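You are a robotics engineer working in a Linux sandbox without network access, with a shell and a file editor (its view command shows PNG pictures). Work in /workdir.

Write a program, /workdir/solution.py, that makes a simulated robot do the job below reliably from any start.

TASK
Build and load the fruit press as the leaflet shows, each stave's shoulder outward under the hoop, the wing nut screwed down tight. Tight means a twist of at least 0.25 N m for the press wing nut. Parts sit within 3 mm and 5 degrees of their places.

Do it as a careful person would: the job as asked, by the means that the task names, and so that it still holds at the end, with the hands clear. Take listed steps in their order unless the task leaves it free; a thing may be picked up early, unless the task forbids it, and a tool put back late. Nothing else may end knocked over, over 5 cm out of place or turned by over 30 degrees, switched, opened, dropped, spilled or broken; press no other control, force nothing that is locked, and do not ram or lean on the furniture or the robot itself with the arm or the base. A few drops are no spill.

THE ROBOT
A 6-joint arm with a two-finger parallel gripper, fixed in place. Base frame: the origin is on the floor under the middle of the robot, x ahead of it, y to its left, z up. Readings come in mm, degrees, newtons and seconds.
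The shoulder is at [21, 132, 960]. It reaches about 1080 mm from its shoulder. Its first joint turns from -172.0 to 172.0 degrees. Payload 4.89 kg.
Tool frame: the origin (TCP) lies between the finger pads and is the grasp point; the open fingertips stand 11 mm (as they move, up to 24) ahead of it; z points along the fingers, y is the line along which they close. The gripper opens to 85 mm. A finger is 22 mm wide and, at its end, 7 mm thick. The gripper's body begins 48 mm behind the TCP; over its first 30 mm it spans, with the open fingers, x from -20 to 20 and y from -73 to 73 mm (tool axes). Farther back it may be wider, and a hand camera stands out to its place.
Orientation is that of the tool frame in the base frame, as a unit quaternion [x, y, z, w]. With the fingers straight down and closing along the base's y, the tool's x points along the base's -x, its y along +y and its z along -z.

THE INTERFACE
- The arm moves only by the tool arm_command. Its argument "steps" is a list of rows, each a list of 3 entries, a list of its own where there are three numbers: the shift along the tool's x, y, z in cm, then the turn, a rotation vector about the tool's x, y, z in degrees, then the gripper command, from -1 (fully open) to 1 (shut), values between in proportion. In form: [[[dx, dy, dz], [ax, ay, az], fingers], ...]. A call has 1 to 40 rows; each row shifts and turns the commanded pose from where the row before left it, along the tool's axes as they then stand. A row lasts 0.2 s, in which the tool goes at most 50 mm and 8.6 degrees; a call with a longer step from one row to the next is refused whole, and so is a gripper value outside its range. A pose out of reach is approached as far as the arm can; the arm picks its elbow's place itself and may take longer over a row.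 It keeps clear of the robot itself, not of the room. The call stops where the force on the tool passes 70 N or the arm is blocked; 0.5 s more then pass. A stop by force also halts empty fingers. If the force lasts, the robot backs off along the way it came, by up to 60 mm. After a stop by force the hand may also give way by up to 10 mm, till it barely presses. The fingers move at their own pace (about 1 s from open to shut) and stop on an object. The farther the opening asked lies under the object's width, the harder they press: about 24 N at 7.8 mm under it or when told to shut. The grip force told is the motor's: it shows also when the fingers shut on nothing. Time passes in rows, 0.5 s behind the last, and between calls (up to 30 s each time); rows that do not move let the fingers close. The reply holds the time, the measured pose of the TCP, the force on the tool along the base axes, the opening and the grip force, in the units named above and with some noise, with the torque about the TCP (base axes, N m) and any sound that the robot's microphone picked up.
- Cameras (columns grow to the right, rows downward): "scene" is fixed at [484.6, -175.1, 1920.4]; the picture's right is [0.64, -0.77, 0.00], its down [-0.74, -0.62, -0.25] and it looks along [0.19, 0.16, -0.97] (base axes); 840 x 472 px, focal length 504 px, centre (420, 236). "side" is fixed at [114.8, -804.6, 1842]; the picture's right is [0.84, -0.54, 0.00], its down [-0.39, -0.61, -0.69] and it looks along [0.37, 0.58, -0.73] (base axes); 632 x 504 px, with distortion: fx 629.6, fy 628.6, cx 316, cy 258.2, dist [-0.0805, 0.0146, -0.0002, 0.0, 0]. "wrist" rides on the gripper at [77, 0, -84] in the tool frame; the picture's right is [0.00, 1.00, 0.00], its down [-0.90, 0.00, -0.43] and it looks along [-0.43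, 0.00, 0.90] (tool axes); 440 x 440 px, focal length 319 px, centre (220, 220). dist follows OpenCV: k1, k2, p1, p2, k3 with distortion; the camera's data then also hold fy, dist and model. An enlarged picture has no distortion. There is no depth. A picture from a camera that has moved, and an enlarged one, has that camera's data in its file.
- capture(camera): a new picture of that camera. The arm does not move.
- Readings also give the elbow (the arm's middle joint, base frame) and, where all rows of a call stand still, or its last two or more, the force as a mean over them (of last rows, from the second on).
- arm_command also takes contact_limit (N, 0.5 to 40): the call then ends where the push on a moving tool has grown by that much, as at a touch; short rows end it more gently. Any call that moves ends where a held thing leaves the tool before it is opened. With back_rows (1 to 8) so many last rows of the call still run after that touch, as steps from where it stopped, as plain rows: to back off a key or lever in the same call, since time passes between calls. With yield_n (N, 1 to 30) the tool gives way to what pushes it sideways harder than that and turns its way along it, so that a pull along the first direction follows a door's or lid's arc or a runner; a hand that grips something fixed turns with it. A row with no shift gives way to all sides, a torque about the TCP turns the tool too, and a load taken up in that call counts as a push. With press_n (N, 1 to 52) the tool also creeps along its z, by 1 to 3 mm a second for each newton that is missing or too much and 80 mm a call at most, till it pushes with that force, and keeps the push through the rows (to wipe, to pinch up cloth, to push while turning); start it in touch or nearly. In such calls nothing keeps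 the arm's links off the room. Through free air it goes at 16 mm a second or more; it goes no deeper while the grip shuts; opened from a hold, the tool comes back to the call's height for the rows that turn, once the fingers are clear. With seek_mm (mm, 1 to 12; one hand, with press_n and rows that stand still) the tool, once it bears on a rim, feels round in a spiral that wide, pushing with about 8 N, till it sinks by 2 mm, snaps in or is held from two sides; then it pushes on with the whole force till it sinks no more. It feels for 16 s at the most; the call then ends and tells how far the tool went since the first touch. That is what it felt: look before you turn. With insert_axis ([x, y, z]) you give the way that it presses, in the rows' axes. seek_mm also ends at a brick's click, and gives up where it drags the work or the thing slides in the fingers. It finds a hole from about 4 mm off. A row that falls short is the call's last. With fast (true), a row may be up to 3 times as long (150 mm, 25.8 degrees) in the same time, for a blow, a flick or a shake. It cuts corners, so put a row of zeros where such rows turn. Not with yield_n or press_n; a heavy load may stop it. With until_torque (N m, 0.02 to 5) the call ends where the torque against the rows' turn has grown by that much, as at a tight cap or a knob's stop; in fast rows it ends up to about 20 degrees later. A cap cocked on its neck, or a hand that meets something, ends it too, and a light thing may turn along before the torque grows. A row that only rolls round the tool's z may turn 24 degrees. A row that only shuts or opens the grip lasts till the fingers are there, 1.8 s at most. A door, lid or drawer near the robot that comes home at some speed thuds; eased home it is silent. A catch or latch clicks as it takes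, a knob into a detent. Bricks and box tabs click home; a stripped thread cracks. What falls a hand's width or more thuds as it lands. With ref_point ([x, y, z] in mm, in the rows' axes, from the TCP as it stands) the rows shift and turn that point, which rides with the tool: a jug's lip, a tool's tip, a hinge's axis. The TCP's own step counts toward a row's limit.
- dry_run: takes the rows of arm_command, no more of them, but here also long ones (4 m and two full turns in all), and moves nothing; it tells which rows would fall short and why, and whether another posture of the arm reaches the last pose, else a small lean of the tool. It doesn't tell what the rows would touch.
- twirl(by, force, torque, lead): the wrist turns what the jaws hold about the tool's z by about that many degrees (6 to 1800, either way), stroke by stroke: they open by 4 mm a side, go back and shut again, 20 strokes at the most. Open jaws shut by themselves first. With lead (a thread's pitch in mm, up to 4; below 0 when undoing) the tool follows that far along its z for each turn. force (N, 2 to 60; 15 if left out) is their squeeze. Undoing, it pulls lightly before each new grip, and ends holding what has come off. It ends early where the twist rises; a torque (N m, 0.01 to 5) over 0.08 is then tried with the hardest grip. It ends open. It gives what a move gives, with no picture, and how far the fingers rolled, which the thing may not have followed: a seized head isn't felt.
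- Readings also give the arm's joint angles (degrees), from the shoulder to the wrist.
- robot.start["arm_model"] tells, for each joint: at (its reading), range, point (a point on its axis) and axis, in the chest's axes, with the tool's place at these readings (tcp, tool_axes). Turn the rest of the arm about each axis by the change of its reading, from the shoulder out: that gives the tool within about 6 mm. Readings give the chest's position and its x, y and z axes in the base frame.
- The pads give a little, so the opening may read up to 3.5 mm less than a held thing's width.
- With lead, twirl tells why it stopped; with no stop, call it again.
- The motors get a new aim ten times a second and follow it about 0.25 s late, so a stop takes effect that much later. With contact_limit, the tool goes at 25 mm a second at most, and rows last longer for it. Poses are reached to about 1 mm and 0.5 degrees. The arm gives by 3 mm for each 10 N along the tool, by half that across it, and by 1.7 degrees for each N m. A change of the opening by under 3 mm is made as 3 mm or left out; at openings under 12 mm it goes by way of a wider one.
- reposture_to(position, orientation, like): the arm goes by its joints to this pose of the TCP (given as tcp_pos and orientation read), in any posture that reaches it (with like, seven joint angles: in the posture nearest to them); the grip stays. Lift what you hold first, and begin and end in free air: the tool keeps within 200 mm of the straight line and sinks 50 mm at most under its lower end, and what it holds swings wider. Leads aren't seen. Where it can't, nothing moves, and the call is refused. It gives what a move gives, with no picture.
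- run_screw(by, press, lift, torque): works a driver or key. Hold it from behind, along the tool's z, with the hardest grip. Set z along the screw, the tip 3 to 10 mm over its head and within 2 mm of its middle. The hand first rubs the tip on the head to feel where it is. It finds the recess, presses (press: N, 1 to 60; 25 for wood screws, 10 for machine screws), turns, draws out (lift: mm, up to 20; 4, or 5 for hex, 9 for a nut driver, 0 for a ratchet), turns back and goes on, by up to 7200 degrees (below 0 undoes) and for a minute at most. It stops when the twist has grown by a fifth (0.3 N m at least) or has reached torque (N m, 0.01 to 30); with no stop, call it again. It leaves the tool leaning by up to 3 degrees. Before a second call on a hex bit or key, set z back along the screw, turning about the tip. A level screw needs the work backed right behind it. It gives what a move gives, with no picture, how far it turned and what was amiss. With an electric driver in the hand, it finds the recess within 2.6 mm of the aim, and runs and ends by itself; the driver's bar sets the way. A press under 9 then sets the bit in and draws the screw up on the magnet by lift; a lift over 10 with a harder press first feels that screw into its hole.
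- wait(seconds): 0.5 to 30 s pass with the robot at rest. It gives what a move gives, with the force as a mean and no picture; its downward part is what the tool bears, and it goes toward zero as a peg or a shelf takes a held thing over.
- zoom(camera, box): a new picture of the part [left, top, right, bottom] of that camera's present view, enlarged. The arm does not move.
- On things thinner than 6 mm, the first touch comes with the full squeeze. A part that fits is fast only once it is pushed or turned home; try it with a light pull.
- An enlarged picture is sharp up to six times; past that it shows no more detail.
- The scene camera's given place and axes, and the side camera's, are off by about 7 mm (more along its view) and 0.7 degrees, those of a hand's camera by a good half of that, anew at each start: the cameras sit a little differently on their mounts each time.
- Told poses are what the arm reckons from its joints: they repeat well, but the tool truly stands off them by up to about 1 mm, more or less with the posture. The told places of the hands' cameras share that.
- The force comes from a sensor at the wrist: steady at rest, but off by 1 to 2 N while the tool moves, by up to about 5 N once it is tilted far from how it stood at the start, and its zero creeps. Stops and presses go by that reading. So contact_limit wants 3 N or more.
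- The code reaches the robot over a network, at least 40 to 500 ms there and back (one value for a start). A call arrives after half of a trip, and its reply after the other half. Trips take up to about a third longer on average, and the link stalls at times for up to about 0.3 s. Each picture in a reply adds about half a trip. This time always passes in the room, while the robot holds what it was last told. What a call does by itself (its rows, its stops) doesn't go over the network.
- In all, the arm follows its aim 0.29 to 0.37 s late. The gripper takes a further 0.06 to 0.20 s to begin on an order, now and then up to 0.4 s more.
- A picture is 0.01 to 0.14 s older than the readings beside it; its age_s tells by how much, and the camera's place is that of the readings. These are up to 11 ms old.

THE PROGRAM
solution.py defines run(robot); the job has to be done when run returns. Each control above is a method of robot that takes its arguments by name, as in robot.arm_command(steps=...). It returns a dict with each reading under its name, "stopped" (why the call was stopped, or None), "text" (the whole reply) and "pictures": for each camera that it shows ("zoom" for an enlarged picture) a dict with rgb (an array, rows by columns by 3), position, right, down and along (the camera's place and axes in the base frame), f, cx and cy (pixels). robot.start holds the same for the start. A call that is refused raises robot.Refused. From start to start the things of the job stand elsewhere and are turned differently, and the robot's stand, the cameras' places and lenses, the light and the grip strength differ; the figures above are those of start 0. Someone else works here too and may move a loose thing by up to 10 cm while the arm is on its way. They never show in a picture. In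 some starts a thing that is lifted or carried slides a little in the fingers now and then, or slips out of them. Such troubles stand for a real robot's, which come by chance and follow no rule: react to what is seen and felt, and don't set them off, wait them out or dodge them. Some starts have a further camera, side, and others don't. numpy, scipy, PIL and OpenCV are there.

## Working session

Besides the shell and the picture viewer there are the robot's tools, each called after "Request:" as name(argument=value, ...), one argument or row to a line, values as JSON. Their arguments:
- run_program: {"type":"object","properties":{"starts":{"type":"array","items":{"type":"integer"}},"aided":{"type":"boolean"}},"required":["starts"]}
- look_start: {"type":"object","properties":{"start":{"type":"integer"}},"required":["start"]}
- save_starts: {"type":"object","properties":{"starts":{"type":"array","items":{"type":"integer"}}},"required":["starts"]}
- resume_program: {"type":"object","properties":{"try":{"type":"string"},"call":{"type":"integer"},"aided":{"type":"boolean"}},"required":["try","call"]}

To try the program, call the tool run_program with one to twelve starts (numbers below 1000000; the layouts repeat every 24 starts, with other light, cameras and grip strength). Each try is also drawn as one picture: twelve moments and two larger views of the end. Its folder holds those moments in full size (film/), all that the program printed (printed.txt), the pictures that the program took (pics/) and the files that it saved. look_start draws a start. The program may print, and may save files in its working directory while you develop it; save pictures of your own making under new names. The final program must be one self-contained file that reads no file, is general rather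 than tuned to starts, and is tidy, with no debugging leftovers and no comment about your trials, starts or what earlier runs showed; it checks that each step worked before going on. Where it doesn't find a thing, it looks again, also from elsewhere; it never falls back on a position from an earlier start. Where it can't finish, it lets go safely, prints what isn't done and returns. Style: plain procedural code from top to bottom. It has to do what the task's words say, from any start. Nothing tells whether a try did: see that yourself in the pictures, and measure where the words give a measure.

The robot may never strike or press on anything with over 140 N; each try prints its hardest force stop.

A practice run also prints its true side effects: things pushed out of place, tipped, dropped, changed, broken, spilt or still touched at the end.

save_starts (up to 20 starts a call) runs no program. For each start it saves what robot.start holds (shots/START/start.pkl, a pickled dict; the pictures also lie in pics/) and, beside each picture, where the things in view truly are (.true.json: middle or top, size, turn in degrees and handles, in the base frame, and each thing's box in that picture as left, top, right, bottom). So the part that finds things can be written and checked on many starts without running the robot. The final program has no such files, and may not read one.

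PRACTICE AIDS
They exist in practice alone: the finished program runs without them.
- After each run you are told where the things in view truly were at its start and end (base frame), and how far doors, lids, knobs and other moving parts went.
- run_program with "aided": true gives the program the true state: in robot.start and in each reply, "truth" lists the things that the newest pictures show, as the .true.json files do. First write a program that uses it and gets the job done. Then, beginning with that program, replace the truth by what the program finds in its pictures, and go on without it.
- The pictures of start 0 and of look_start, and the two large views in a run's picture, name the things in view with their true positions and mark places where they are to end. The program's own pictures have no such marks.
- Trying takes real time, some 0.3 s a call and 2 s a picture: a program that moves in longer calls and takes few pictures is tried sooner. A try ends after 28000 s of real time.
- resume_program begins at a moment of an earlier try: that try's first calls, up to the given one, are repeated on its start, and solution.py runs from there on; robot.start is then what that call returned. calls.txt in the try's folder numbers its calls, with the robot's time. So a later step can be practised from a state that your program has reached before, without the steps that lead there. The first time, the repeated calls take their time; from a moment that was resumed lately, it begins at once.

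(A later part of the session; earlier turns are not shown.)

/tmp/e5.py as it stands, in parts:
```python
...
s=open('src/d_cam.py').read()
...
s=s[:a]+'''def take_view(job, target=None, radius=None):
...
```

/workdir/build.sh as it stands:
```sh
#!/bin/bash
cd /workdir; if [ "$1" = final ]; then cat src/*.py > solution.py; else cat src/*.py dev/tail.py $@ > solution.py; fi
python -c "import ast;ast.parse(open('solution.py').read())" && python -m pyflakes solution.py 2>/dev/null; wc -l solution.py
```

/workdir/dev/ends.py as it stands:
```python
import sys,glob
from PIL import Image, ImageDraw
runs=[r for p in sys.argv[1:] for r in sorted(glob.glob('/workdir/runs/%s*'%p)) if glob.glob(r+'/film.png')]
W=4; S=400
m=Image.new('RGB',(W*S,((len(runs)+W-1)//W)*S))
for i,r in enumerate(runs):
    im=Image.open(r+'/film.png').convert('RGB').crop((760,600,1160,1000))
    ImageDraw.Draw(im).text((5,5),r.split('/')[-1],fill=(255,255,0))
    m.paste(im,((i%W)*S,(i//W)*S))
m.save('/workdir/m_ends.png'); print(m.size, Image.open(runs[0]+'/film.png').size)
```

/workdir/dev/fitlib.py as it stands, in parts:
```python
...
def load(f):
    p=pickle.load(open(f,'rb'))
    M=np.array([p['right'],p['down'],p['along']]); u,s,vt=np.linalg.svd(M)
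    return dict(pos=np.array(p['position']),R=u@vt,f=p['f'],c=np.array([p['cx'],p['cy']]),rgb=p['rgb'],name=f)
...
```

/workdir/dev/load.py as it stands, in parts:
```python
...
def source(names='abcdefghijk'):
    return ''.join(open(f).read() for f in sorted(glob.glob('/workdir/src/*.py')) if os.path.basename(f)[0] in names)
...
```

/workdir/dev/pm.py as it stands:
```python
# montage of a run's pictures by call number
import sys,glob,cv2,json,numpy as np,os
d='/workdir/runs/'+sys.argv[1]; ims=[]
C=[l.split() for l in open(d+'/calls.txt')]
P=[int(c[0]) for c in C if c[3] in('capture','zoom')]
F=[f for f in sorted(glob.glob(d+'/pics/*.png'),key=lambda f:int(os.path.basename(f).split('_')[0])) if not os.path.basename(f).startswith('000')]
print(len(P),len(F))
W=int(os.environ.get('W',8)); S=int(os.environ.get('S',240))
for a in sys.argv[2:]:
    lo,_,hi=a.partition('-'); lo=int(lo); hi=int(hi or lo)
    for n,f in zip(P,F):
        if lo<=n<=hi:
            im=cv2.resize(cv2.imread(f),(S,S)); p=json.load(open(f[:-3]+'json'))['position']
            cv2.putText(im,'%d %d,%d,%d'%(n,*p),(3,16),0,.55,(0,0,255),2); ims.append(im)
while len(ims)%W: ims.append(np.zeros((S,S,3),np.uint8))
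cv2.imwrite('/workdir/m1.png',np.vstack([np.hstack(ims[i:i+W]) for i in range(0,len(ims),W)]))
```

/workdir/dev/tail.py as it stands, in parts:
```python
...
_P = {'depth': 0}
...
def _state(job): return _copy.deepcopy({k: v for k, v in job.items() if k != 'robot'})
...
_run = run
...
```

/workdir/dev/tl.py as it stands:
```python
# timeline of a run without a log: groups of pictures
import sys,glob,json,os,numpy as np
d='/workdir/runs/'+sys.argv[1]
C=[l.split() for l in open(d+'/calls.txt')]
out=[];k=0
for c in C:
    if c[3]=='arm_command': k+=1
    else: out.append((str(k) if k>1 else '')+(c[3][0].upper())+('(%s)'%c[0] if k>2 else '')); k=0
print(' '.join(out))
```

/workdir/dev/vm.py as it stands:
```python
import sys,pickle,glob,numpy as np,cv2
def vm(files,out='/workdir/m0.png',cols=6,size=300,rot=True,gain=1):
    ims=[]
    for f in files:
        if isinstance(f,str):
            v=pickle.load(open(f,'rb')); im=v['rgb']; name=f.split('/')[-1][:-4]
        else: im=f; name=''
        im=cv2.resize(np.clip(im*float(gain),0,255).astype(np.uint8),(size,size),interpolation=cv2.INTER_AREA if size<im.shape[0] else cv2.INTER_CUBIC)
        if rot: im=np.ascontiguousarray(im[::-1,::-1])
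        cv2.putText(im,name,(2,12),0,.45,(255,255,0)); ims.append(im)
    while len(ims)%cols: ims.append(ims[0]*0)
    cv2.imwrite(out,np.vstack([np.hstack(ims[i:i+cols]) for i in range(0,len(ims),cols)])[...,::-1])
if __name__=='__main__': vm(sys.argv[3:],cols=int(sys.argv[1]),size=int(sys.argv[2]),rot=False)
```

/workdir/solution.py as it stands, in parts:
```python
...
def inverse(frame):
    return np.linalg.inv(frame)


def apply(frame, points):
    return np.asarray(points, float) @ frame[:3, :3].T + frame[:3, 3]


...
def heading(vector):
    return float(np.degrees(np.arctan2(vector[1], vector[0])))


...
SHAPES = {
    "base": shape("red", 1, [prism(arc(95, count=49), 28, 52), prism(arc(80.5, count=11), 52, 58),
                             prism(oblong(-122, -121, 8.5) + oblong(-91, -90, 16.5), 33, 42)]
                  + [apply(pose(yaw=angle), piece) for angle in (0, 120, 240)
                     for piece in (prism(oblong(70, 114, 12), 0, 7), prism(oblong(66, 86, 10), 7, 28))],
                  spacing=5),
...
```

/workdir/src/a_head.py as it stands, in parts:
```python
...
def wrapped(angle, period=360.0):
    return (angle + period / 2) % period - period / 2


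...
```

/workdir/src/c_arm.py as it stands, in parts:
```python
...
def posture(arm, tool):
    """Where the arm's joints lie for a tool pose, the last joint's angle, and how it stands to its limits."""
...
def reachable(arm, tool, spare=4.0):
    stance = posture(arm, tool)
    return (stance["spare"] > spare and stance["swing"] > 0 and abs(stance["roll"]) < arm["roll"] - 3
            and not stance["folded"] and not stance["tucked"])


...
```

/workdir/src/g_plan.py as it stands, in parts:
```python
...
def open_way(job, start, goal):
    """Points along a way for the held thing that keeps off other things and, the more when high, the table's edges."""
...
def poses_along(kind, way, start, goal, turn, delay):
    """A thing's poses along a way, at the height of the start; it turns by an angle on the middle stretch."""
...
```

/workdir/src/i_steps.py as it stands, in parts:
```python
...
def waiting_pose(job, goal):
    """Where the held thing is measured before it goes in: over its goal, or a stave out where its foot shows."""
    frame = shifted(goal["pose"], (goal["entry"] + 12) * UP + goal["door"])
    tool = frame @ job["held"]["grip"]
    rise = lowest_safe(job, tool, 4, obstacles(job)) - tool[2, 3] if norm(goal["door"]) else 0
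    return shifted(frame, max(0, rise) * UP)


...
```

```bash
cd /workdir; for r in runs/085_*; do echo "== $r"; python dev/tl.py $(basename $r) | cut -c50-; done; sed -n 70,100p runs/085_start210/calls.txt; S=320 W=5 python dev/pm.py 085_start210 53-135; cp m1.png m_210.png
```

```text
== runs/085_start205
C C 3C(57) 2Z 5Z(66) Z C C C 3C(78) 2Z 5Z(87) Z C C C 3C(99) 2Z 5Z(108) Z C C C 3C(120) 2Z 5Z(129) Z C C C 3C(141) 2Z 5C(150) C C 3C(158) 2Z 5C(167) C C 3C(175) 2Z 5C(184) C C 3C(192) 2Z 5C(201) C C 3C(209) 2Z 5C(218) C C 3C(226) 2Z 5C(235) C C 3C(243) 2Z 5C(252) C C 3C(260) 2Z 5C(269) C C 3C(277) 3Z(281) 5C(287) C C 3C(295) 3Z(299) 5Z(305) Z Z Z C C C 3C(321) 2Z 6Z(331) Z C C C 3C(343) 2Z 5Z(352) Z C C C 3C(364) 2Z 5Z(373) Z C C C 3C(385) 3Z(389) 5Z(395) Z C C C 3C(407) 3Z(411) 5Z(417) Z C C C 3C(429) 2Z
== runs/085_start207
C C 3C(57) 2Z 5Z(66) Z C C C 3C(78) 2Z 5Z(87) Z C C C C C C C 3C(107) 2Z 5C(116) C C 3C(124) 5Z(130) 5Z(136) Z C C C 3C(148) 2Z 5C(157) C C 3C(165) 3Z(169) 5Z(175) Z C C C 3C(187) 2Z 5C(196) C C 3C(204) 2Z 5C(213) C C 3C(221) 2Z 5C(230) C C 3C(238) 2Z 5C(247) C C 3C(255) 2Z 5C(264) C C 3C(272) 2Z 5C(281) C C 3C(289) 2Z 5C(298) C C 3C(306) 3Z(310) 5C(316) C C 3C(324) 2Z 5C(333) C C 3C(341) 3Z(345) 5Z(351) Z Z Z C C C 3C(367) 2Z 6Z(377) Z C C C 3C(389) 2Z 5Z(398) Z C C C 7C(414) C C 3C(422) 2Z 5Z(431) Z C C C 3C(443) 2Z 5Z(452) Z C C C 3C(464) 3Z(468) 5Z(474) Z C C C 3C(486) 3Z(490)
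== runs/085_start208
C C 3C(57) 2Z 5Z(66) Z Z Z Z Z C 3C(82) 6Z(89) Z C C C 3C(101) 2Z 5Z(110) Z C C C C C 6C(129) C C 3C(137) 3Z(141) 5C(147) C C 3C(155) 2Z 5Z(164) Z C C C C C 3C(180) 2Z 5Z(189) Z C C C 3C(201) 2Z 5C(210) C C 3C(218) 2Z 5C(227) C C 3C(235) 2Z 5C(244) C C 3C(252) 2Z 5C(261) C C 3C(269) 2Z 3Z(276) 5C(282) C C 3C(290) 2Z 5C(299) C C 3C(307) 2Z 5C(316) C C 3C(324) 2Z 5C(333) C C 3C(341) 2Z 5C(350) C C 3C(358) 2Z 5Z(367) Z Z Z C C C 3C(383) 2Z 6Z(393) Z C C C 3C(405) 2Z 5Z(414) Z C C C 3C(426) 2Z 5Z(435) Z C C C 3C(447) 2Z 5Z(456) Z C C C 3C(468) 3Z(472) 5Z(478) Z C C C 3C(490) 2Z
== runs/085_start209
C C 3C(57) 2Z 5Z(66) Z C C C 3C(78) 2Z 5Z(87) Z C C C 3C(99) 2Z 5Z(108) Z C C C 3C(120) 2Z 5Z(129) Z C C C 3C(141) 2Z 5C(150) C C 3C(158) 2Z 5C(167) C C 3C(175) 2Z 5C(184) C C 3C(192) 2Z 5C(201) C C 3C(209) 2Z 5C(218) C C 3C(226) 2Z 5C(235) C C 3C(243) 3Z(247) 5C(253) C C 3C(261) 2Z 5C(270) C C 3C(278) 3Z(282) 5C(288) C C 3C(296) 3Z(300) 5Z(306) Z Z Z C C C 3C(322) 2Z 6Z(332) Z C C C 3C(344) 2Z 5Z(353) Z C C C 3C(365) 2Z 5Z(374) Z C C C 3C(386) 3Z(390) 5Z(396) Z C C C 3C(408) 2Z 5Z(417) Z C C C 3C(429) 2Z
== runs/085_start210
C C C C 6C(64) C C 3C(72) 2Z 5C(81) C C 3C(89) 3Z(93) 5Z(99) Z C C C 3C(111) 5C(117) C C C C C C C C C C C C C C C C C C C C C C C C C C Z Z Z Z C C C C C C C C C C C C Z Z Z Z C C C C C C C C C C C C Z Z Z Z C C C C C C C C C C C C Z Z Z Z C C C C C C C C C C C C Z Z Z Z C C C C C C C C C C C C Z Z Z Z
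== runs/085_start214
C C 3C(57) 2Z 5Z(66) Z C C C 3C(78) 3Z(82) 5Z(88) Z C C C 3C(100) 2Z 5Z(109) Z C C C 3C(121) 2Z 5Z(130) Z C C C 3C(142) 2Z 5C(151) C C 3C(159) 2Z 5C(168) C C C C C C 3C(184) 2Z 5C(193) C C 3C(201) 2Z 5C(210) C C C C C C 3C(226) 2Z 5C(235) C C 3C(243) 2Z 5C(252) C C 3C(260) 2Z 3Z(267) 3Z(271) 3Z(275) 3Z(279) 3Z(283) 5C(289) C C 3C(297) 3Z(301) 5C(307) C C C 7C(321) C C C C C C C 3C(339) 3Z(343) 5C(349) C C C C 3C(361) 2Z 5C(370) C C 3C(378) 3Z(382) 5C(388) C C C C 3C(400) 2Z 5C(409) C C C 2C 3C(422) 2Z 5C(431) C C 3C(439) 2Z 5Z(448) Z Z Z C C C 3C(464) 2Z 5C(473) C C 3C(481) 3Z(485) 6Z(492) Z C C C 3C(504) 2Z 5Z(513) Z C C C 3C(525) 2Z 5Z(534) Z C C C 3C(546) 2Z 5Z(555) Z C C C 3C(567) 3Z(571) 5Z(577) Z C C C 3C(589) 3Z(593)
70 155.9 s arm_command
71 157.8 s arm_command
72 158.1 s capture
73 161.6 s arm_command
74 164.2 s arm_command
75 164.4 s zoom
76 165.9 s arm_command
77 168.3 s arm_command
78 169.8 s arm_command
79 172.2 s arm_command
80 178.0 s arm_command
81 178.3 s capture
82 182.8 s arm_command
83 183.1 s capture
84 187.4 s arm_command
85 187.7 s capture
86 189.7 s arm_command
87 192.4 s arm_command
88 194.3 s arm_command
89 194.6 s capture
90 196.9 s arm_command
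91 206.2 s arm_command
92 213.7 s arm_command
93 213.9 s zoom
94 215.4 s arm_command
95 219.4 s arm_command
96 220.9 s arm_command
97 223.4 s arm_command
98 227.0 s arm_command
99 227.3 s zoom
100 231.8 s arm_command
155 155
```

View /workdir/m_210.png

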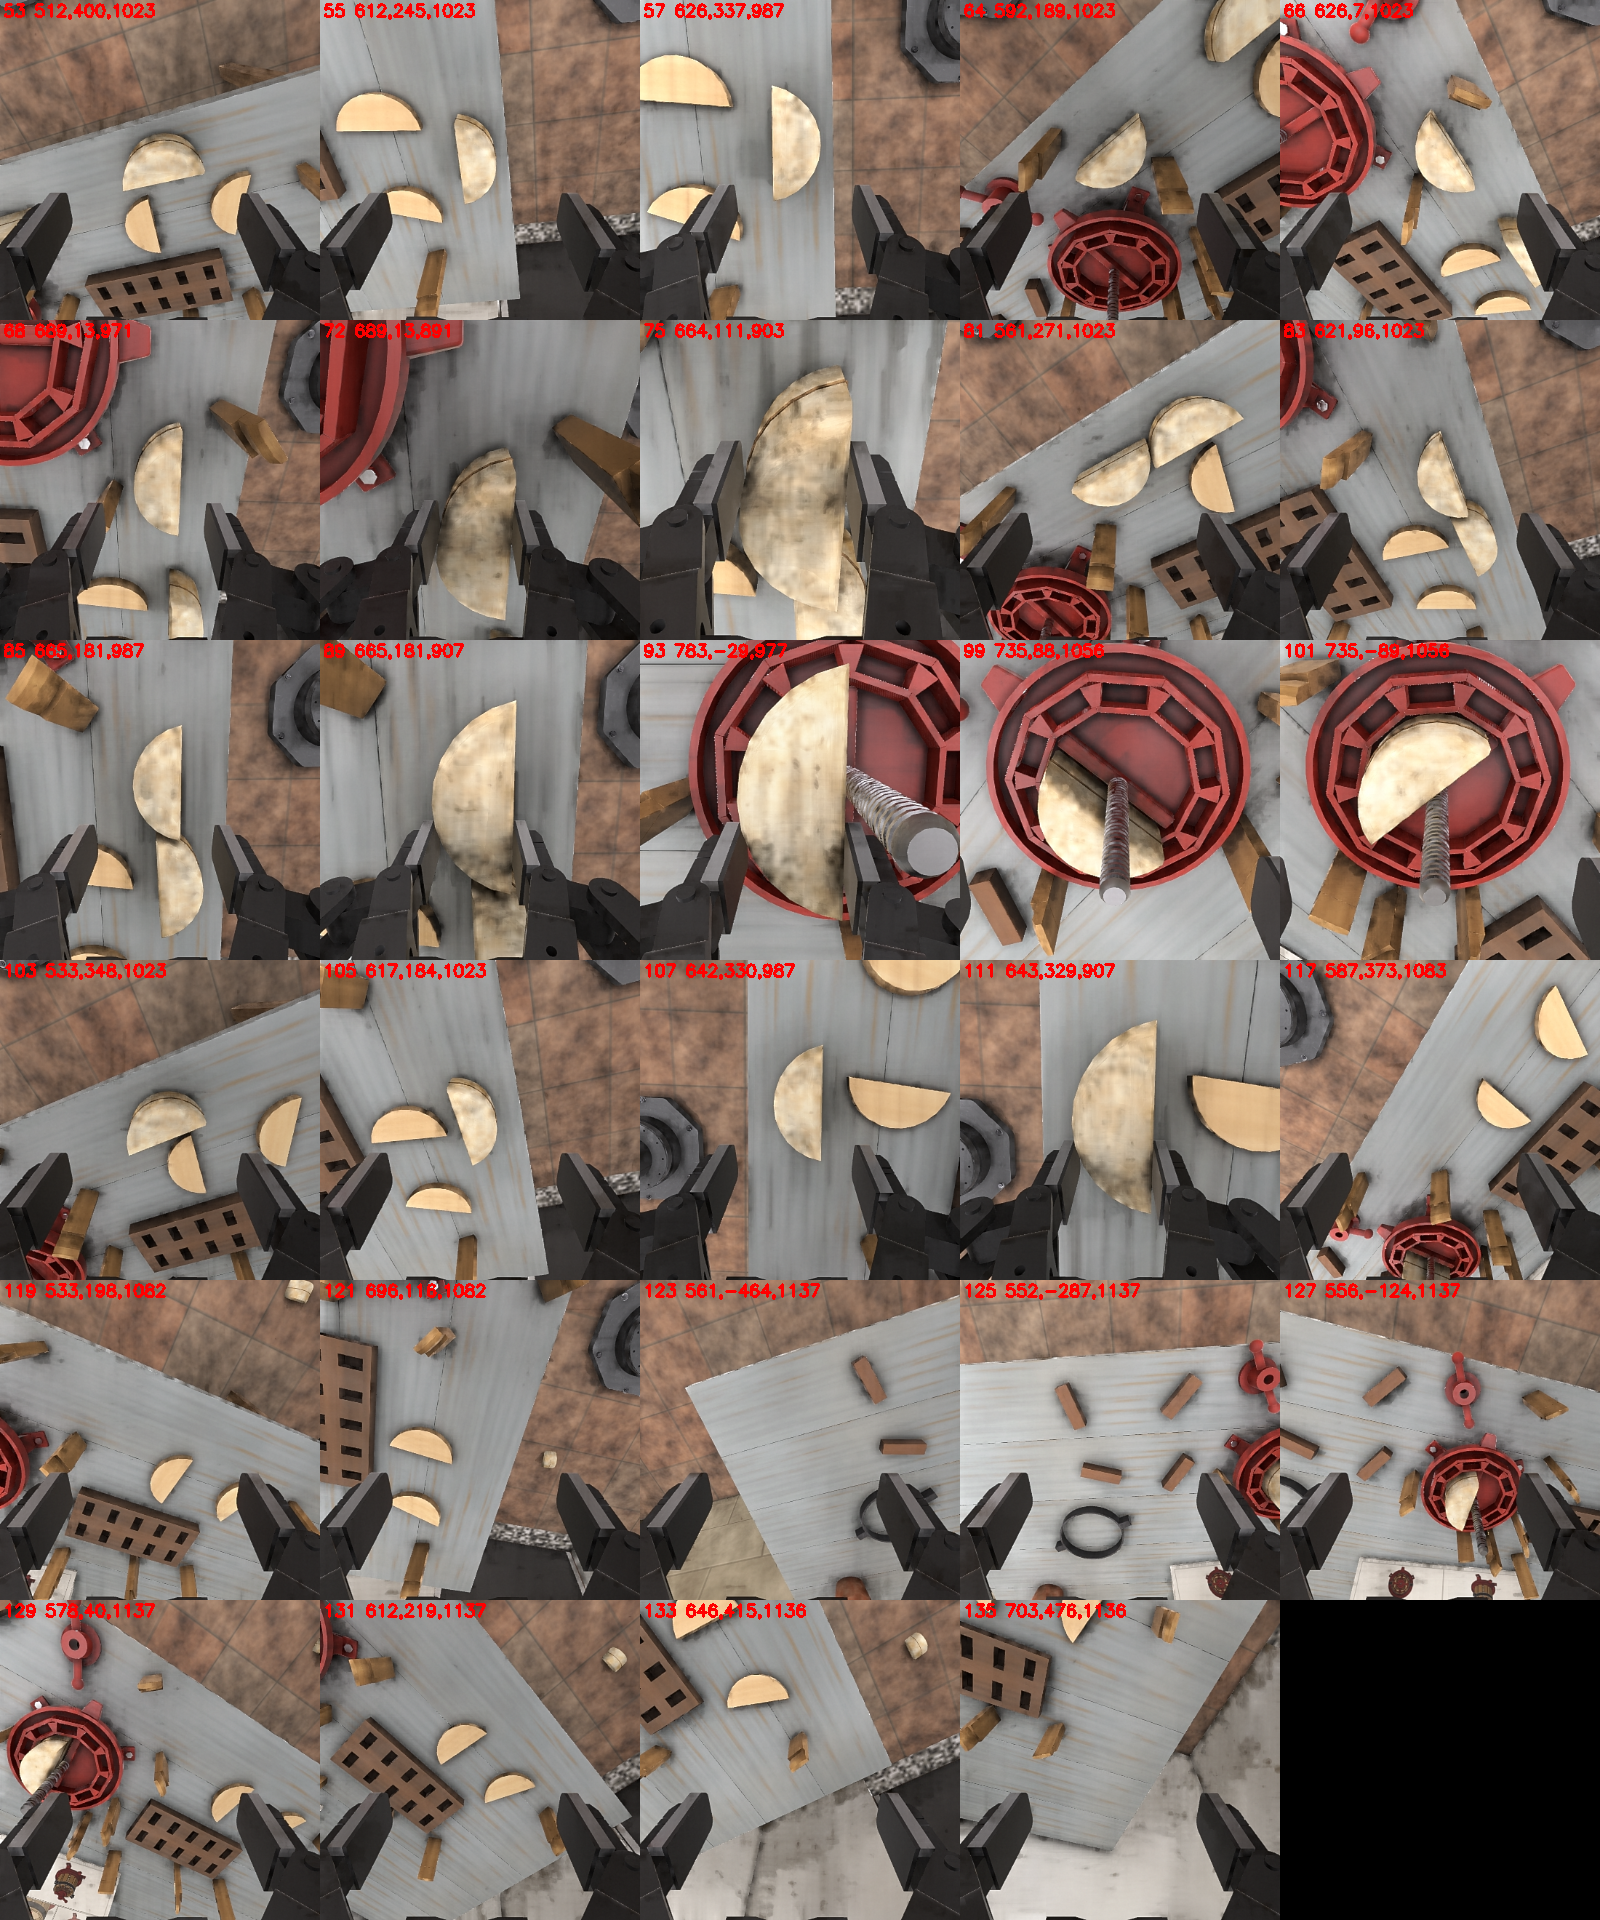

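```bash
cd /workdir; sed -n 109,118p runs/085_start210/calls.txt; cat > dev/x_path.py <<'EOF'

_work = work_on
class _Stop(Exception): pass
def work_on(job, step, thing):
    if step == "the boards": raise _Stop
    return _work(job, step, thing)
_c2 = carry
def carry(job, goal):
    _pk.dump((_state(job), goal), open('carry_%04d.pkl' % _P['p'].n, 'wb'))
    return _c2(job, goal)
_s2 = survey
def survey(job, *a):
    _P['sv'] = _P.get('sv', 0) + 1
    if _P['sv'] > 2: raise _Stop
    return _s2(job, *a)
def _test(p):
    try: _run(p)
    except _Stop: pass
EOF
./build.sh dev/x_path.py
```

```text
109 254.3 s arm_command
110 256.8 s arm_command
111 257.1 s capture
112 259.2 s arm_command
113 261.3 s arm_command
114 262.6 s arm_command
115 265.1 s arm_command
116 268.4 s arm_command
117 268.7 s capture
118 272.6 s arm_command
2240 solution.py
```

Request:
run_program(
  starts=[210],
  aided=true,
)

```text
start 210: the program ran to its end; ended at 345 s after 150 calls; force stops 0; side effects: none; picture: runs/086_start210/film.png
truly, at the start (base frame, mm): oak stave middle [1001.0, 179.0, 792.0], turned 28.0 degrees; oak stave middle [939.0, 79.0, 792.0], turned -97.0 degrees; oak stave middle [831.0, -114.0, 792.0], turned -127.0 degrees; oak stave middle [874.0, 118.0, 792.0], turned 125.0 degrees; oak stave middle [624.0, 57.0, 792.0], turned 40.0 degrees; oak stave middle [738.0, 144.0, 792.0], turned 142.0 degrees; oak stave middle [951.0, 442.0, 792.0], turned 35.0 degrees; oak stave middle [720.0, 544.0, 792.0], turned -80.0 degrees; oak stave middle [964.0, 325.0, 792.0], turned 123.0 degrees; oak stave middle [928.0, 18.0, 792.0], turned 19.0 degrees; pulp bundle middle [628.0, 365.0, 771.0], turned 177.0 degrees; half-moon board middle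 [743.0, 301.0, 747.0], turned -97.0 degrees; pulp bundle middle [686.0, 112.0, 771.0], turned 2.0 degrees; half-moon board middle [737.0, 434.0, 747.0], turned -111.0 degrees; press block middle [816.0, -190.0, 751.0], turned -33.0 degrees; press block middle [808.0, -340.0, 751.0], turned 72.0 degrees
truly, at the end (base frame, mm): oak stave middle [1001.0, 179.0, 792.0], turned 28.0 degrees; oak stave middle [939.0, 79.0, 792.0], turned -97.0 degrees; oak stave middle [831.0, -114.0, 792.0], turned -127.0 degrees; oak stave middle [874.0, 118.0, 792.0], turned 125.0 degrees; oak stave middle [624.0, 57.0, 792.0], turned 40.0 degrees; oak stave middle [738.0, 144.0, 792.0], turned 142.0 degrees; oak stave middle [951.0, 442.0, 792.0], turned 35.0 degrees; oak stave middle [720.0, 544.0, 792.0], turned -80.0 degrees; oak stave middle [964.0, 325.0, 792.0], turned 123.0 degrees; oak stave middle [928.0, 18.0, 792.0], turned 19.0 degrees; pulp bundle middle [810.0, 30.0, 813.0], turned 91.0 degrees; half-moon board middle [743.0, 301.0, 747.0], turned -97.0 degrees; pulp bundle middle [810.0, -29.0, 813.0], turned -90.0 degrees; half-moon board middle [737.0, 434.0, 747.0], turned -111.0 degrees; press block middle [816.0, -190.0, 751.0], turned -33.0 degrees; press block middle [808.0, -340.0, 751.0], turned 72.0 degrees
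```

```bash
cd /workdir; cp dev/final_084.py solution.py; grep -E "TAKE|carry|!!|inspect|held|SLIDE|CHECK|make_way" runs/086_start210/log.txt | cut -c1-220; ls runs/086_start210/carry*; cat > dev/pathshow.py <<'EOF'
from load import *
exec(source())
for f in sys.argv[1:]:
    job,goal=pickle.load(open(f,'rb')); out=[]
    def move(job,path,**k): out.extend(path); job['aim']=path[-1]; return True
    carry(job,goal); h=job['held']; k=SHAPES[h['kind']]; print(f,h['kind'])
    for t in out[::2]:
        p=t@inverse(h['grip']); m=apply(p,k['middle'])
        print('  ',m[:2].round(),'up %.0f'%(apply(p,k['corners'])[:,2].min()-job['table']),'edge %.0f'%-(job['edges'][:,:2]@m[:2]+job['edges'][:,2]).max(),'yaw %.0f'%heading(p[:3,0]))
EOF
cd dev; python pathshow.py $(ls ../runs/086_start210/carry*.pkl | tail -1)
```

```text
#51 t110 inspect 1s [686. 112.] [49, 51] pu87 st90 st91 short []
#55 t121 inspect 0s [628. 365.] [53, 55] pu81 bo94 bo96 short []
#61 t132 TAKE True pulp bundle [626.7 364.7 740.1][178.   0.  -0.] s0.81 f0.90 v2.0 grip [ -0.3 -25.   67.3][ 90. -15. 180.] w40 o62 c6.5 -> 0 w 40.0
#64 t149   carry True 1.1s [835.  28. 877.]
#65 t149   borne True pu 0.92 f0.87 v0.82 held
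#65 t149   held pu [ 0. -0. -0.][-0.  0. -0.] w 40.0 err [-0.2 -0.2  1. ] 0 0 
#73 t167   CHECK True pulp bundle [-0.2  0.3 -0.2][0.4 0.9 0.3] s0.97 f0.83 v1.4 
#77 t177 inspect 1s [686. 112.] [75, 77] pu87 st89 st90 short []
#77 t177 make_way 1s pulp bundle [685.7 111.8 740.1][2. 0. 0.] s0.88 f0.92 v2.0 True
#83 t189 TAKE True pulp bundle [685.6 111.8 740.1][ 2.2 -0.1 -0. ] s0.88 f0.92 v2.0 grip [ -0.3 -22.   67.7][-90.   0. 180.] w40 o54 c10.3 -> [665.  214.5 740.2][0. 0. 0.] w 39.6
#85 t196   carry True 0.4s [665. 192. 820.]
#86 t196   borne True pu 0.85 f0.91 v0.82 held
#86 t196   held pu [-0.  0. -0.][-0.  0.  0.] w 39.6 err [0.2 0.  0.8] 0 0 
#94 t215 inspect 0s [665. 215.] [92, 94] pu90 st96 bo96 st90 short []
#100 t230 TAKE True pulp bundle [665.1 214.8 740.1][ 0.3  0.  -0. ] s0.90 f0.93 v2.0 grip [-0.3 25.  67.3][ 90.  15. 180.] w40 o62 c6.9 -> 1 w 40.0
#102 t239   carry True 0.3s [835. -30. 877.]
#103 t239   borne True pu 0.69 f0.82 v0.79 held
#103 t239   held pu [-0.   2.9 -2.3][0.  0.  3.1] w 38.4 err [-1.4 -2.8  1.1] 3 3 SLID
#107 t246   borne True pu 0.70 f0.83 v0.79 held
#107 t246   held pu [ 0. -0.  0.][-0.  0. -0.] w 38.0 err [-1.7 -5.2  0.4] 4 0 
#111 t253   borne True pu 0.71 f0.84 v0.79 held
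#111 t253   held pu [0. 0. 0.][-0.  0.  0.] w 38.0 err [-1.8 -5.4  0.3] 5 0 
#115 t259   borne True pu 0.68 f0.84 v0.79 held
#115 t259   held pu [0. 0. 0.][ 0.  0. -0.] w 38.0 err [-0.8 -6.1  1. ] 7 0 
#123 t279   CHECK False pulp bundle [ 1.3 -5.3 -0.3][-6.   0.6 -0.6] s0.93 f0.76 v1.4 
#131 t301 inspect_press 1s [125, 127, 129, 131] ['pulp bundle [ -5.  -31.5   0. ][-96.1  -0.    0. ] s0.92 f0.75 v3.1'] short []
#137 t316 TAKE True pulp bundle [805.1 -31.5 782.2][-95.8   0.4   0. ] s0.92 f0.75 v3.1 grip [ -0.3 -25.   67.3][ -90.   15. -180.] w40 o44 c12.8 -> 1 w 40.0
#146 t334   CHECK True pulp bundle [ 0.2 -0.2  0. ][ 0.3  0.2 -0.4] s0.93 f0.76 v1.5 
#150 t344 inspect 0s [742. 300.] [148, 150] bo96 bo96 st96 short []
runs/086_start210/carry_0061.pkl
runs/086_start210/carry_0083.pkl
runs/086_start210/carry_0100.pkl
../runs/086_start210/carry_0100.pkl pulp bundle
   [665. 215.] up 5 edge 75 yaw 0
   [665. 215.] up 50 edge 75 yaw 0
   [665. 215.] up 148 edge 75 yaw 0
   [665. 215.] up 197 edge 75 yaw 0
   [692. 183.] up 196 edge 102 yaw -14
   [717. 149.] up 195 edge 127 yaw -27
   [741. 113.] up 195 edge 151 yaw -41
   [763.  75.] up 195 edge 173 yaw -55
   [783.  35.] up 196 edge 193 yaw -69
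   [802.  -8.] up 197 edge 212 yaw -83
   [810. -30.] up 197 edge 220 yaw -90
   [810. -30.] up 155 edge 220 yaw -90
   [810. -30.] up 70 edge 220 yaw -90
```

```bash
cd /workdir/dev; cat > why.py <<'EOF'
from load import *
exec(source())
job,goal=pickle.load(open(sys.argv[1],'rb'))
held, kind = job["held"], SHAPES[job["held"]["kind"]]
start, end = job["aim"] @ inverse(held["grip"]), apply(goal, kind["middle"])
way = open_way(job, apply(start, kind["middle"]), end); print(way[::4].round().tolist(), job['arm'])
change = Rotation.from_matrix(goal[:3, :3] @ start[:3, :3].T).as_quat()
turn = wrapped(2 * heading(change[[3, 2]]))
for angle, delay in itertools.product((turn, turn - np.copysign(360, turn)), (0, 0.3, 0.55)):
    frames, margins = poses_along(kind, way, start, goal, angle, delay)
    tools = [frame @ held["grip"] for frame in frames]
    bad=[(i,t[:3,3].round().tolist(),{k:(round(float(v)) ) for k,v in posture(job['arm'],t).items() if k!='joints'}) for i,t in enumerate(tools) if not reachable(job['arm'],t,1)]
    print(round(angle),delay,len(tools),len(bad),bad[:1],bad[-1:])
EOF
python why.py ../runs/086_start210/carry_0100.pkl; ls job*.pkl | tr '\n' ' '
```

```text
[[665.0, 215.0], [720.0, 252.0], [760.0, 254.0], [799.0, 234.0], [819.0, 195.0], [812.0, 155.0], [810.0, 115.0], [810.0, 75.0], [810.0, 35.0], [810.0, -5.0]] {'axis': array([ 59.9 ,  -0.13, 960.  ]), 'upper': np.float64(425.0422916552409), 'fore': np.float64(391.9727125576375), 'wrist': np.float64(9996.242661098222), 'side': np.float64(133.98280999999997), 'hand': np.float64(242.04354999999998), 'roll': 175.0, 'front': -0.02566179026801496}
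-90 0 26 1 [(20, [835.0, 15.0, 807.0], {'roll': 172, 'spare': 78, 'swing': 119, 'folded': 0, 'tucked': 0})] [(20, [835.0, 15.0, 807.0], {'roll': 172, 'spare': 78, 'swing': 119, 'folded': 0, 'tucked': 0})]
-90 0.3 28 1 [(22, [835.0, 15.0, 807.0], {'roll': 172, 'spare': 78, 'swing': 119, 'folded': 0, 'tucked': 0})] [(22, [835.0, 15.0, 807.0], {'roll': 172, 'spare': 78, 'swing': 119, 'folded': 0, 'tucked': 0})]
-90 0.55 35 1 [(29, [835.0, 15.0, 807.0], {'roll': 172, 'spare': 78, 'swing': 119, 'folded': 0, 'tucked': 0})] [(29, [835.0, 15.0, 807.0], {'roll': 172, 'spare': 78, 'swing': 119, 'folded': 0, 'tucked': 0})]
270 0 48 3 [(40, [834.0, 27.0, 807.0], {'roll': -175, 'spare': 81, 'swing': 118, 'folded': 0, 'tucked': 0})] [(42, [835.0, 15.0, 807.0], {'roll': 172, 'spare': 78, 'swing': 119, 'folded': 0, 'tucked': 0})]
270 0.3 54 3 [(46, [834.0, 22.0, 807.0], {'roll': -175, 'spare': 81, 'swing': 118, 'folded': 0, 'tucked': 0})] [(48, [835.0, 15.0, 807.0], {'roll': 172, 'spare': 78, 'swing': 119, 'folded': 0, 'tucked': 0})]
270 0.55 61 3 [(53, [834.0, 17.0, 807.0], {'roll': -175, 'spare': 81, 'swing': 117, 'folded': 0, 'tucked': 0})] [(55, [835.0, 15.0, 807.0], {'roll': 172, 'spare': 78, 'swing': 119, 'folded': 0, 'tucked': 0})]
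job24.pkl job25.pkl job26.pkl job27.pkl job28.pkl job29.pkl job30.pkl job31.pkl job32.pkl job33.pkl job34.pkl job35.pkl 
```

```bash
cd /workdir/dev; for r in ../runs/*; do n=$(ls $r/v0*.pkl 2>/dev/null | wc -l); [ $n -gt 100 ] && echo -n "$(basename $r):$n "; done; echo; cat > collect.py <<'EOF'
from load import *
out=[]
for r in sorted(glob.glob('/workdir/runs/0[5-8]*')):
    F=sorted(glob.glob(r+'/v0*.pkl'))
    if len(F)<100: continue
    bare=None; last=None
    for f in F:
        j=pickle.load(open(f,'rb'))['job']
        if 'bare' in j: bare=j['bare']
        h=j.get('held')
        if h and bare is not None and 'goal' in h and 'door' in h['goal'] and (last is None or not np.allclose(last,h['tool'])):
            last=h['tool']; j['bare']=bare; out.append((f[14:],j))
print(len(out)); pickle.dump(out,open('carries.pkl','wb'))
EOF
time python collect.py; ls -la carries.pkl
```

```text
011_start25:122 012_start25:165 015_start26:266 015_start27:154 016_start24:173 016_start27:133 018_start26:231 018_start28:192 018_start29:159 022_start31:112 023_start32:191 023_start33:207 023_start34:278 031_start12:127 031_start13:131 031_start15:137 034_start38:250 036_start38:155 037_start49:143 037_start50:177 037_start51:195 037_start52:133 037_start53:191 037_start54:131 038_start53:277 046_start55:129 046_start56:138 046_start57:173 046_start58:142 046_start59:137 046_start60:132 046_start61:145 046_start63:137 048_start72:325 048_start73:155 048_start74:274 048_start75:150 048_start76:152 048_start77:152 048_start78:157 048_start79:198 050_start73:273 051_start73:145 052_start73:124 053_start80:141 053_start81:339 053_start82:326 053_start83:347 053_start84:219 053_start85:203 053_start86:255 053_start87:317 061_start101:147 061_start102:155 061_start103:150 061_start104:190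 061_start105:170 061_start106:167 061_start107:148 061_start96:170 061_start97:159 061_start99:198 062_start108:217 062_start109:134 062_start110:249 062_start111:264 062_start120:216 062_start121:224 062_start122:198 062_start123:172 062_start124:227 062_start125:244 070_start122:105 071_start126:171 071_start127:293 071_start128:152 071_start129:234 071_start130:170 071_start131:181 071_start132:160 071_start133:164 071_start134:153 071_start135:159 075_start127:185 077_start19:168 083_start164:103 
867
-rw-r--r-- 1 agent agent 23655163 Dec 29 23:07 carries.pkl
real	0m24.444s
user	0m4.014s
sys	0m3.657s
```

```bash
cd /workdir/dev; export OMP_NUM_THREADS=1 OPENBLAS_NUM_THREADS=1; cat > fallb.py <<'EOF'
from load import *
from multiprocessing import Pool
from collections import Counter
exec(source())
D=pickle.load(open('carries.pkl','rb'))
def one(i):
    name,job=D[i]; held=job['held']; kind=SHAPES[held['kind']]
    job['aim']=job['tool']=held['tool']; goal=waiting_pose(job,held['goal'])
    start, end = job["aim"] @ inverse(held["grip"]), apply(goal, kind["middle"])
    way = open_way(job, apply(start, kind["middle"]), end)
    change = Rotation.from_matrix(goal[:3, :3] @ start[:3, :3].T).as_quat()
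    turn = wrapped(2 * heading(change[[3, 2]])); res=[]
    for angle, delay in itertools.product((turn, turn - np.copysign(360, turn)), (0, 0.3, 0.55)):
        frames, margins = poses_along(kind, way, start, goal, angle, delay)
        tools = [frame @ held["grip"] for frame in frames]
        S=[posture(job['arm'],t) for t in tools]; R=np.array([s['roll'] for s in S]); U=np.unwrap(R,period=360)
        why={'spare':sum(s['spare']<=1 for s in S),'swing':sum(s['swing']<=0 for s in S),'roll':int(sum(abs(R)>=172)),'fold':sum(bool(s['folded']) for s in S),'tuck':sum(bool(s['tucked']) for s in S),'lean':sum(t[2,2]>=-.4 for t in tools)}
        why={k:int(v) for k,v in why.items() if v}
        if not why: return None
        if abs(U[-1]-R[-1])<1: res.append((sum(why.values()),why,round(float(abs(U).max())),round(float(min(s['spare'] for s in S))),[round(float(x)) for x in R[[0,-1]]]))
    return i,name,held['kind'],'place' in held['goal'],min(res,key=lambda r:r[0]) if res else None
if __name__=='__main__':
    R=[r for r in Pool(2).map(one,range(len(D))) if r]
    print(len(R),'of',len(D),Counter(r[2] for r in R),Counter(d[1]['held']['kind'] for d in D))
    for r in R: print(r)
EOF
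time timeout 570 python fallb.py | cut -c1-200
```

```text
50 of 867 Counter({'stave': 20, 'board': 15, 'pulp bundle': 8, 'block': 7}) Counter({'stave': 408, 'block': 174, 'board': 104, 'pulp bundle': 86, 'hoop': 61, 'wing nut': 34})
(15, '052_start73/v0300.pkl', 'block', True, (3, {'spare': 3}, 154, -2, [152, 78]))
(24, '053_start81/v0103.pkl', 'board', True, (1, {'roll': 1}, 172, 133, [-3, 169]))
(35, '053_start81/v0392.pkl', 'stave', False, (6, {'spare': 6}, 157, -13, [155, -35]))
(40, '053_start81/v0591.pkl', 'stave', False, (7, {'tuck': 7}, 169, 37, [169, 87]))
(55, '053_start82/v0190.pkl', 'board', True, (1, {'roll': 1}, 172, 83, [-3, 169]))
(71, '053_start82/v0756.pkl', 'block', True, (6, {'spare': 6}, 96, -10, [-22, -94]))
(72, '053_start82/v0833.pkl', 'block', True, (6, {'spare': 6}, 96, -11, [-22, -94]))
(75, '053_start83/v0148.pkl', 'pulp bundle', True, (3, {'spare': 3}, 81, -16, [76, -11]))
(86, '053_start83/v0482.pkl', 'stave', False, (1, {'tuck': 1}, 51, 7, [17, 51]))
(91, '053_start83/v0581.pkl', 'stave', False, (7, {'tuck': 7}, 87, 47, [-1, -87]))
(112, '053_start84/v0446.pkl', 'stave', False, (7, {'fold': 7}, 4, 140, [-3, -3]))
(148, '053_start87/v0060.pkl', 'pulp bundle', True, (2, {'roll': 2}, 173, 79, [5, 170]))
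(150, '053_start87/v0110.pkl', 'board', False, (4, {'spare': 4}, 56, -6, [11, -55]))
(154, '053_start87/v0190.pkl', 'stave', True, (6, {'roll': 6}, 174, 117, [168, 173]))
(156, '053_start87/v0224.pkl', 'stave', True, (2, {'spare': 2}, 102, -11, [102, 50]))
(203, '061_start102/v0134.pkl', 'board', True, (1, {'roll': 1}, 172, 91, [-170, -13]))
(232, '061_start103/v0267.pkl', 'stave', True, (1, {'roll': 1}, 172, 29, [7, -169]))
(255, '061_start104/v0328.pkl', 'stave', True, (5, {'roll': 5}, 173, 34, [-104, -171]))
(266, '061_start105/v0103.pkl', 'board', True, (1, {'roll': 1}, 172, 135, [-3, 169]))
(272, '061_start105/v0245.pkl', 'stave', True, (6, {'roll': 6}, 175, 84, [72, 172]))
(277, '061_start105/v0335.pkl', 'stave', True, (2, {'roll': 2}, 173, 33, [-58, -170]))
(288, '061_start106/v0139.pkl', 'board', True, (1, {'roll': 1}, 172, 83, [-9, 169]))
(335, '061_start96/v0213.pkl', 'stave', True, (6, {'roll': 6}, 176, 215, [40, 172]))
(347, '061_start96/v0499.pkl', 'block', True, (17, {'roll': 17}, 178, 22, [155, 167]))
(414, '062_start109/v0142.pkl', 'pulp bundle', False, (8, {'fold': 8}, 85, 190, [52, 84]))
(433, '062_start110/v0536.pkl', 'block', True, (5, {'spare': 5}, 48, -14, [-31, 48]))
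(437, '062_start111/v0060.pkl', 'pulp bundle', True, (2, {'roll': 2}, 173, 79, [5, 170]))
(439, '062_start111/v0110.pkl', 'board', False, (3, {'spare': 3}, 56, -8, [11, -54]))
(442, '062_start111/v0168.pkl', 'board', True, (2, {'roll': 2}, 173, 6, [35, 170]))
(443, '062_start111/v0197.pkl', 'stave', True, (6, {'roll': 6}, 174, 117, [167, 173]))
(445, '062_start111/v0231.pkl', 'stave', True, (2, {'spare': 2}, 103, -12, [103, 50]))
(463, '062_start120/v0169.pkl', 'board', True, (1, {'roll': 1}, 172, 9, [116, 169]))
(471, '062_start120/v0370.pkl', 'stave', True, (6, {'roll': 6}, 176, 214, [41, 172]))
(482, '062_start120/v0604.pkl', 'block', True, (17, {'roll': 17}, 178, 22, [154, 167]))
(488, '062_start121/v0141.pkl', 'board', True, (9, {'spare': 9}, 160, -33, [-12, 156]))
(550, '062_start123/v0487.pkl', 'block', True, (20, {'roll': 20}, 181, 123, [152, 170]))
(554, '062_start124/v0135.pkl', 'board', True, (5, {'spare': 5}, 17, -15, [11, -17]))
(574, '062_start125/v0109.pkl', 'pulp bundle', False, (7, {'tuck': 7}, 22, 70, [-22, -17]))
(587, '062_start125/v0480.pkl', 'stave', False, (5, {'fold': 5}, 134, 143, [111, 134]))
(641, '071_start127/v0422.pkl', 'stave', True, (1, {'roll': 1}, 172, 30, [7, -168]))
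(676, '071_start129/v0131.pkl', 'board', True, (1, {'roll': 1}, 172, 134, [-2, 169]))
(682, '071_start129/v0353.pkl', 'stave', True, (6, {'roll': 6}, 177, 32, [59, 173]))
(701, '071_start130/v0148.pkl', 'board', True, (1, {'roll': 1}, 172, 83, [-3, 169]))
(721, '071_start131/v0104.pkl', 'pulp bundle', True, (4, {'roll': 4}, 175, 167, [30, 170]))
(801, '071_start135/v0060.pkl', 'pulp bundle', True, (2, {'roll': 2}, 173, 79, [5, 170]))
(803, '071_start135/v0110.pkl', 'board', False, (4, {'spare': 4}, 56, -7, [11, -54]))
(806, '071_start135/v0168.pkl', 'board', True, (2, {'roll': 2}, 173, 26, [83, 170]))
(807, '071_start135/v0189.pkl', 'stave', True, (6, {'roll': 6}, 174, 117, [167, 173]))
(809, '071_start135/v0223.pkl', 'stave', True, (2, {'spare': 2}, 102, -12, [102, 50]))
(860, '083_start164/v0122.pkl', 'pulp bundle', True, (3, {'roll': 3}, 174, 342, [110, 170]))
real	0m36.891s
user	1m11.665s
sys	0m0.239s
```

```bash
cd /workdir; cmp solution.py dev/final_084.py && echo same; ls; ls src; wc -l src/*.py solution.py; python dev/ends.py 084 085
```

```text
same
build.sh
dev
lf
lg
lib0.py
ll
lr
m0.png
m1.png
m2.png
m_144.png
m_156.png
m_166.png
m_173.png
m_203.png
m_210.png
m_ends.png
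mont.py
pics
runs
shots
solution.py
src
start0
a_head.py
b_shapes.py
c_arm.py
d_cam.py
e_fit.py
f_find.py
g_plan.py
h_look.py
i_steps.py
   151 src/a_head.py
   121 src/b_shapes.py
   134 src/c_arm.py
    81 src/d_cam.py
   131 src/e_fit.py
   347 src/f_find.py
   418 src/g_plan.py
   150 src/h_look.py
   610 src/i_steps.py
  2143 solution.py
  4286 total
(1600, 1200) (1280, 1000)
```

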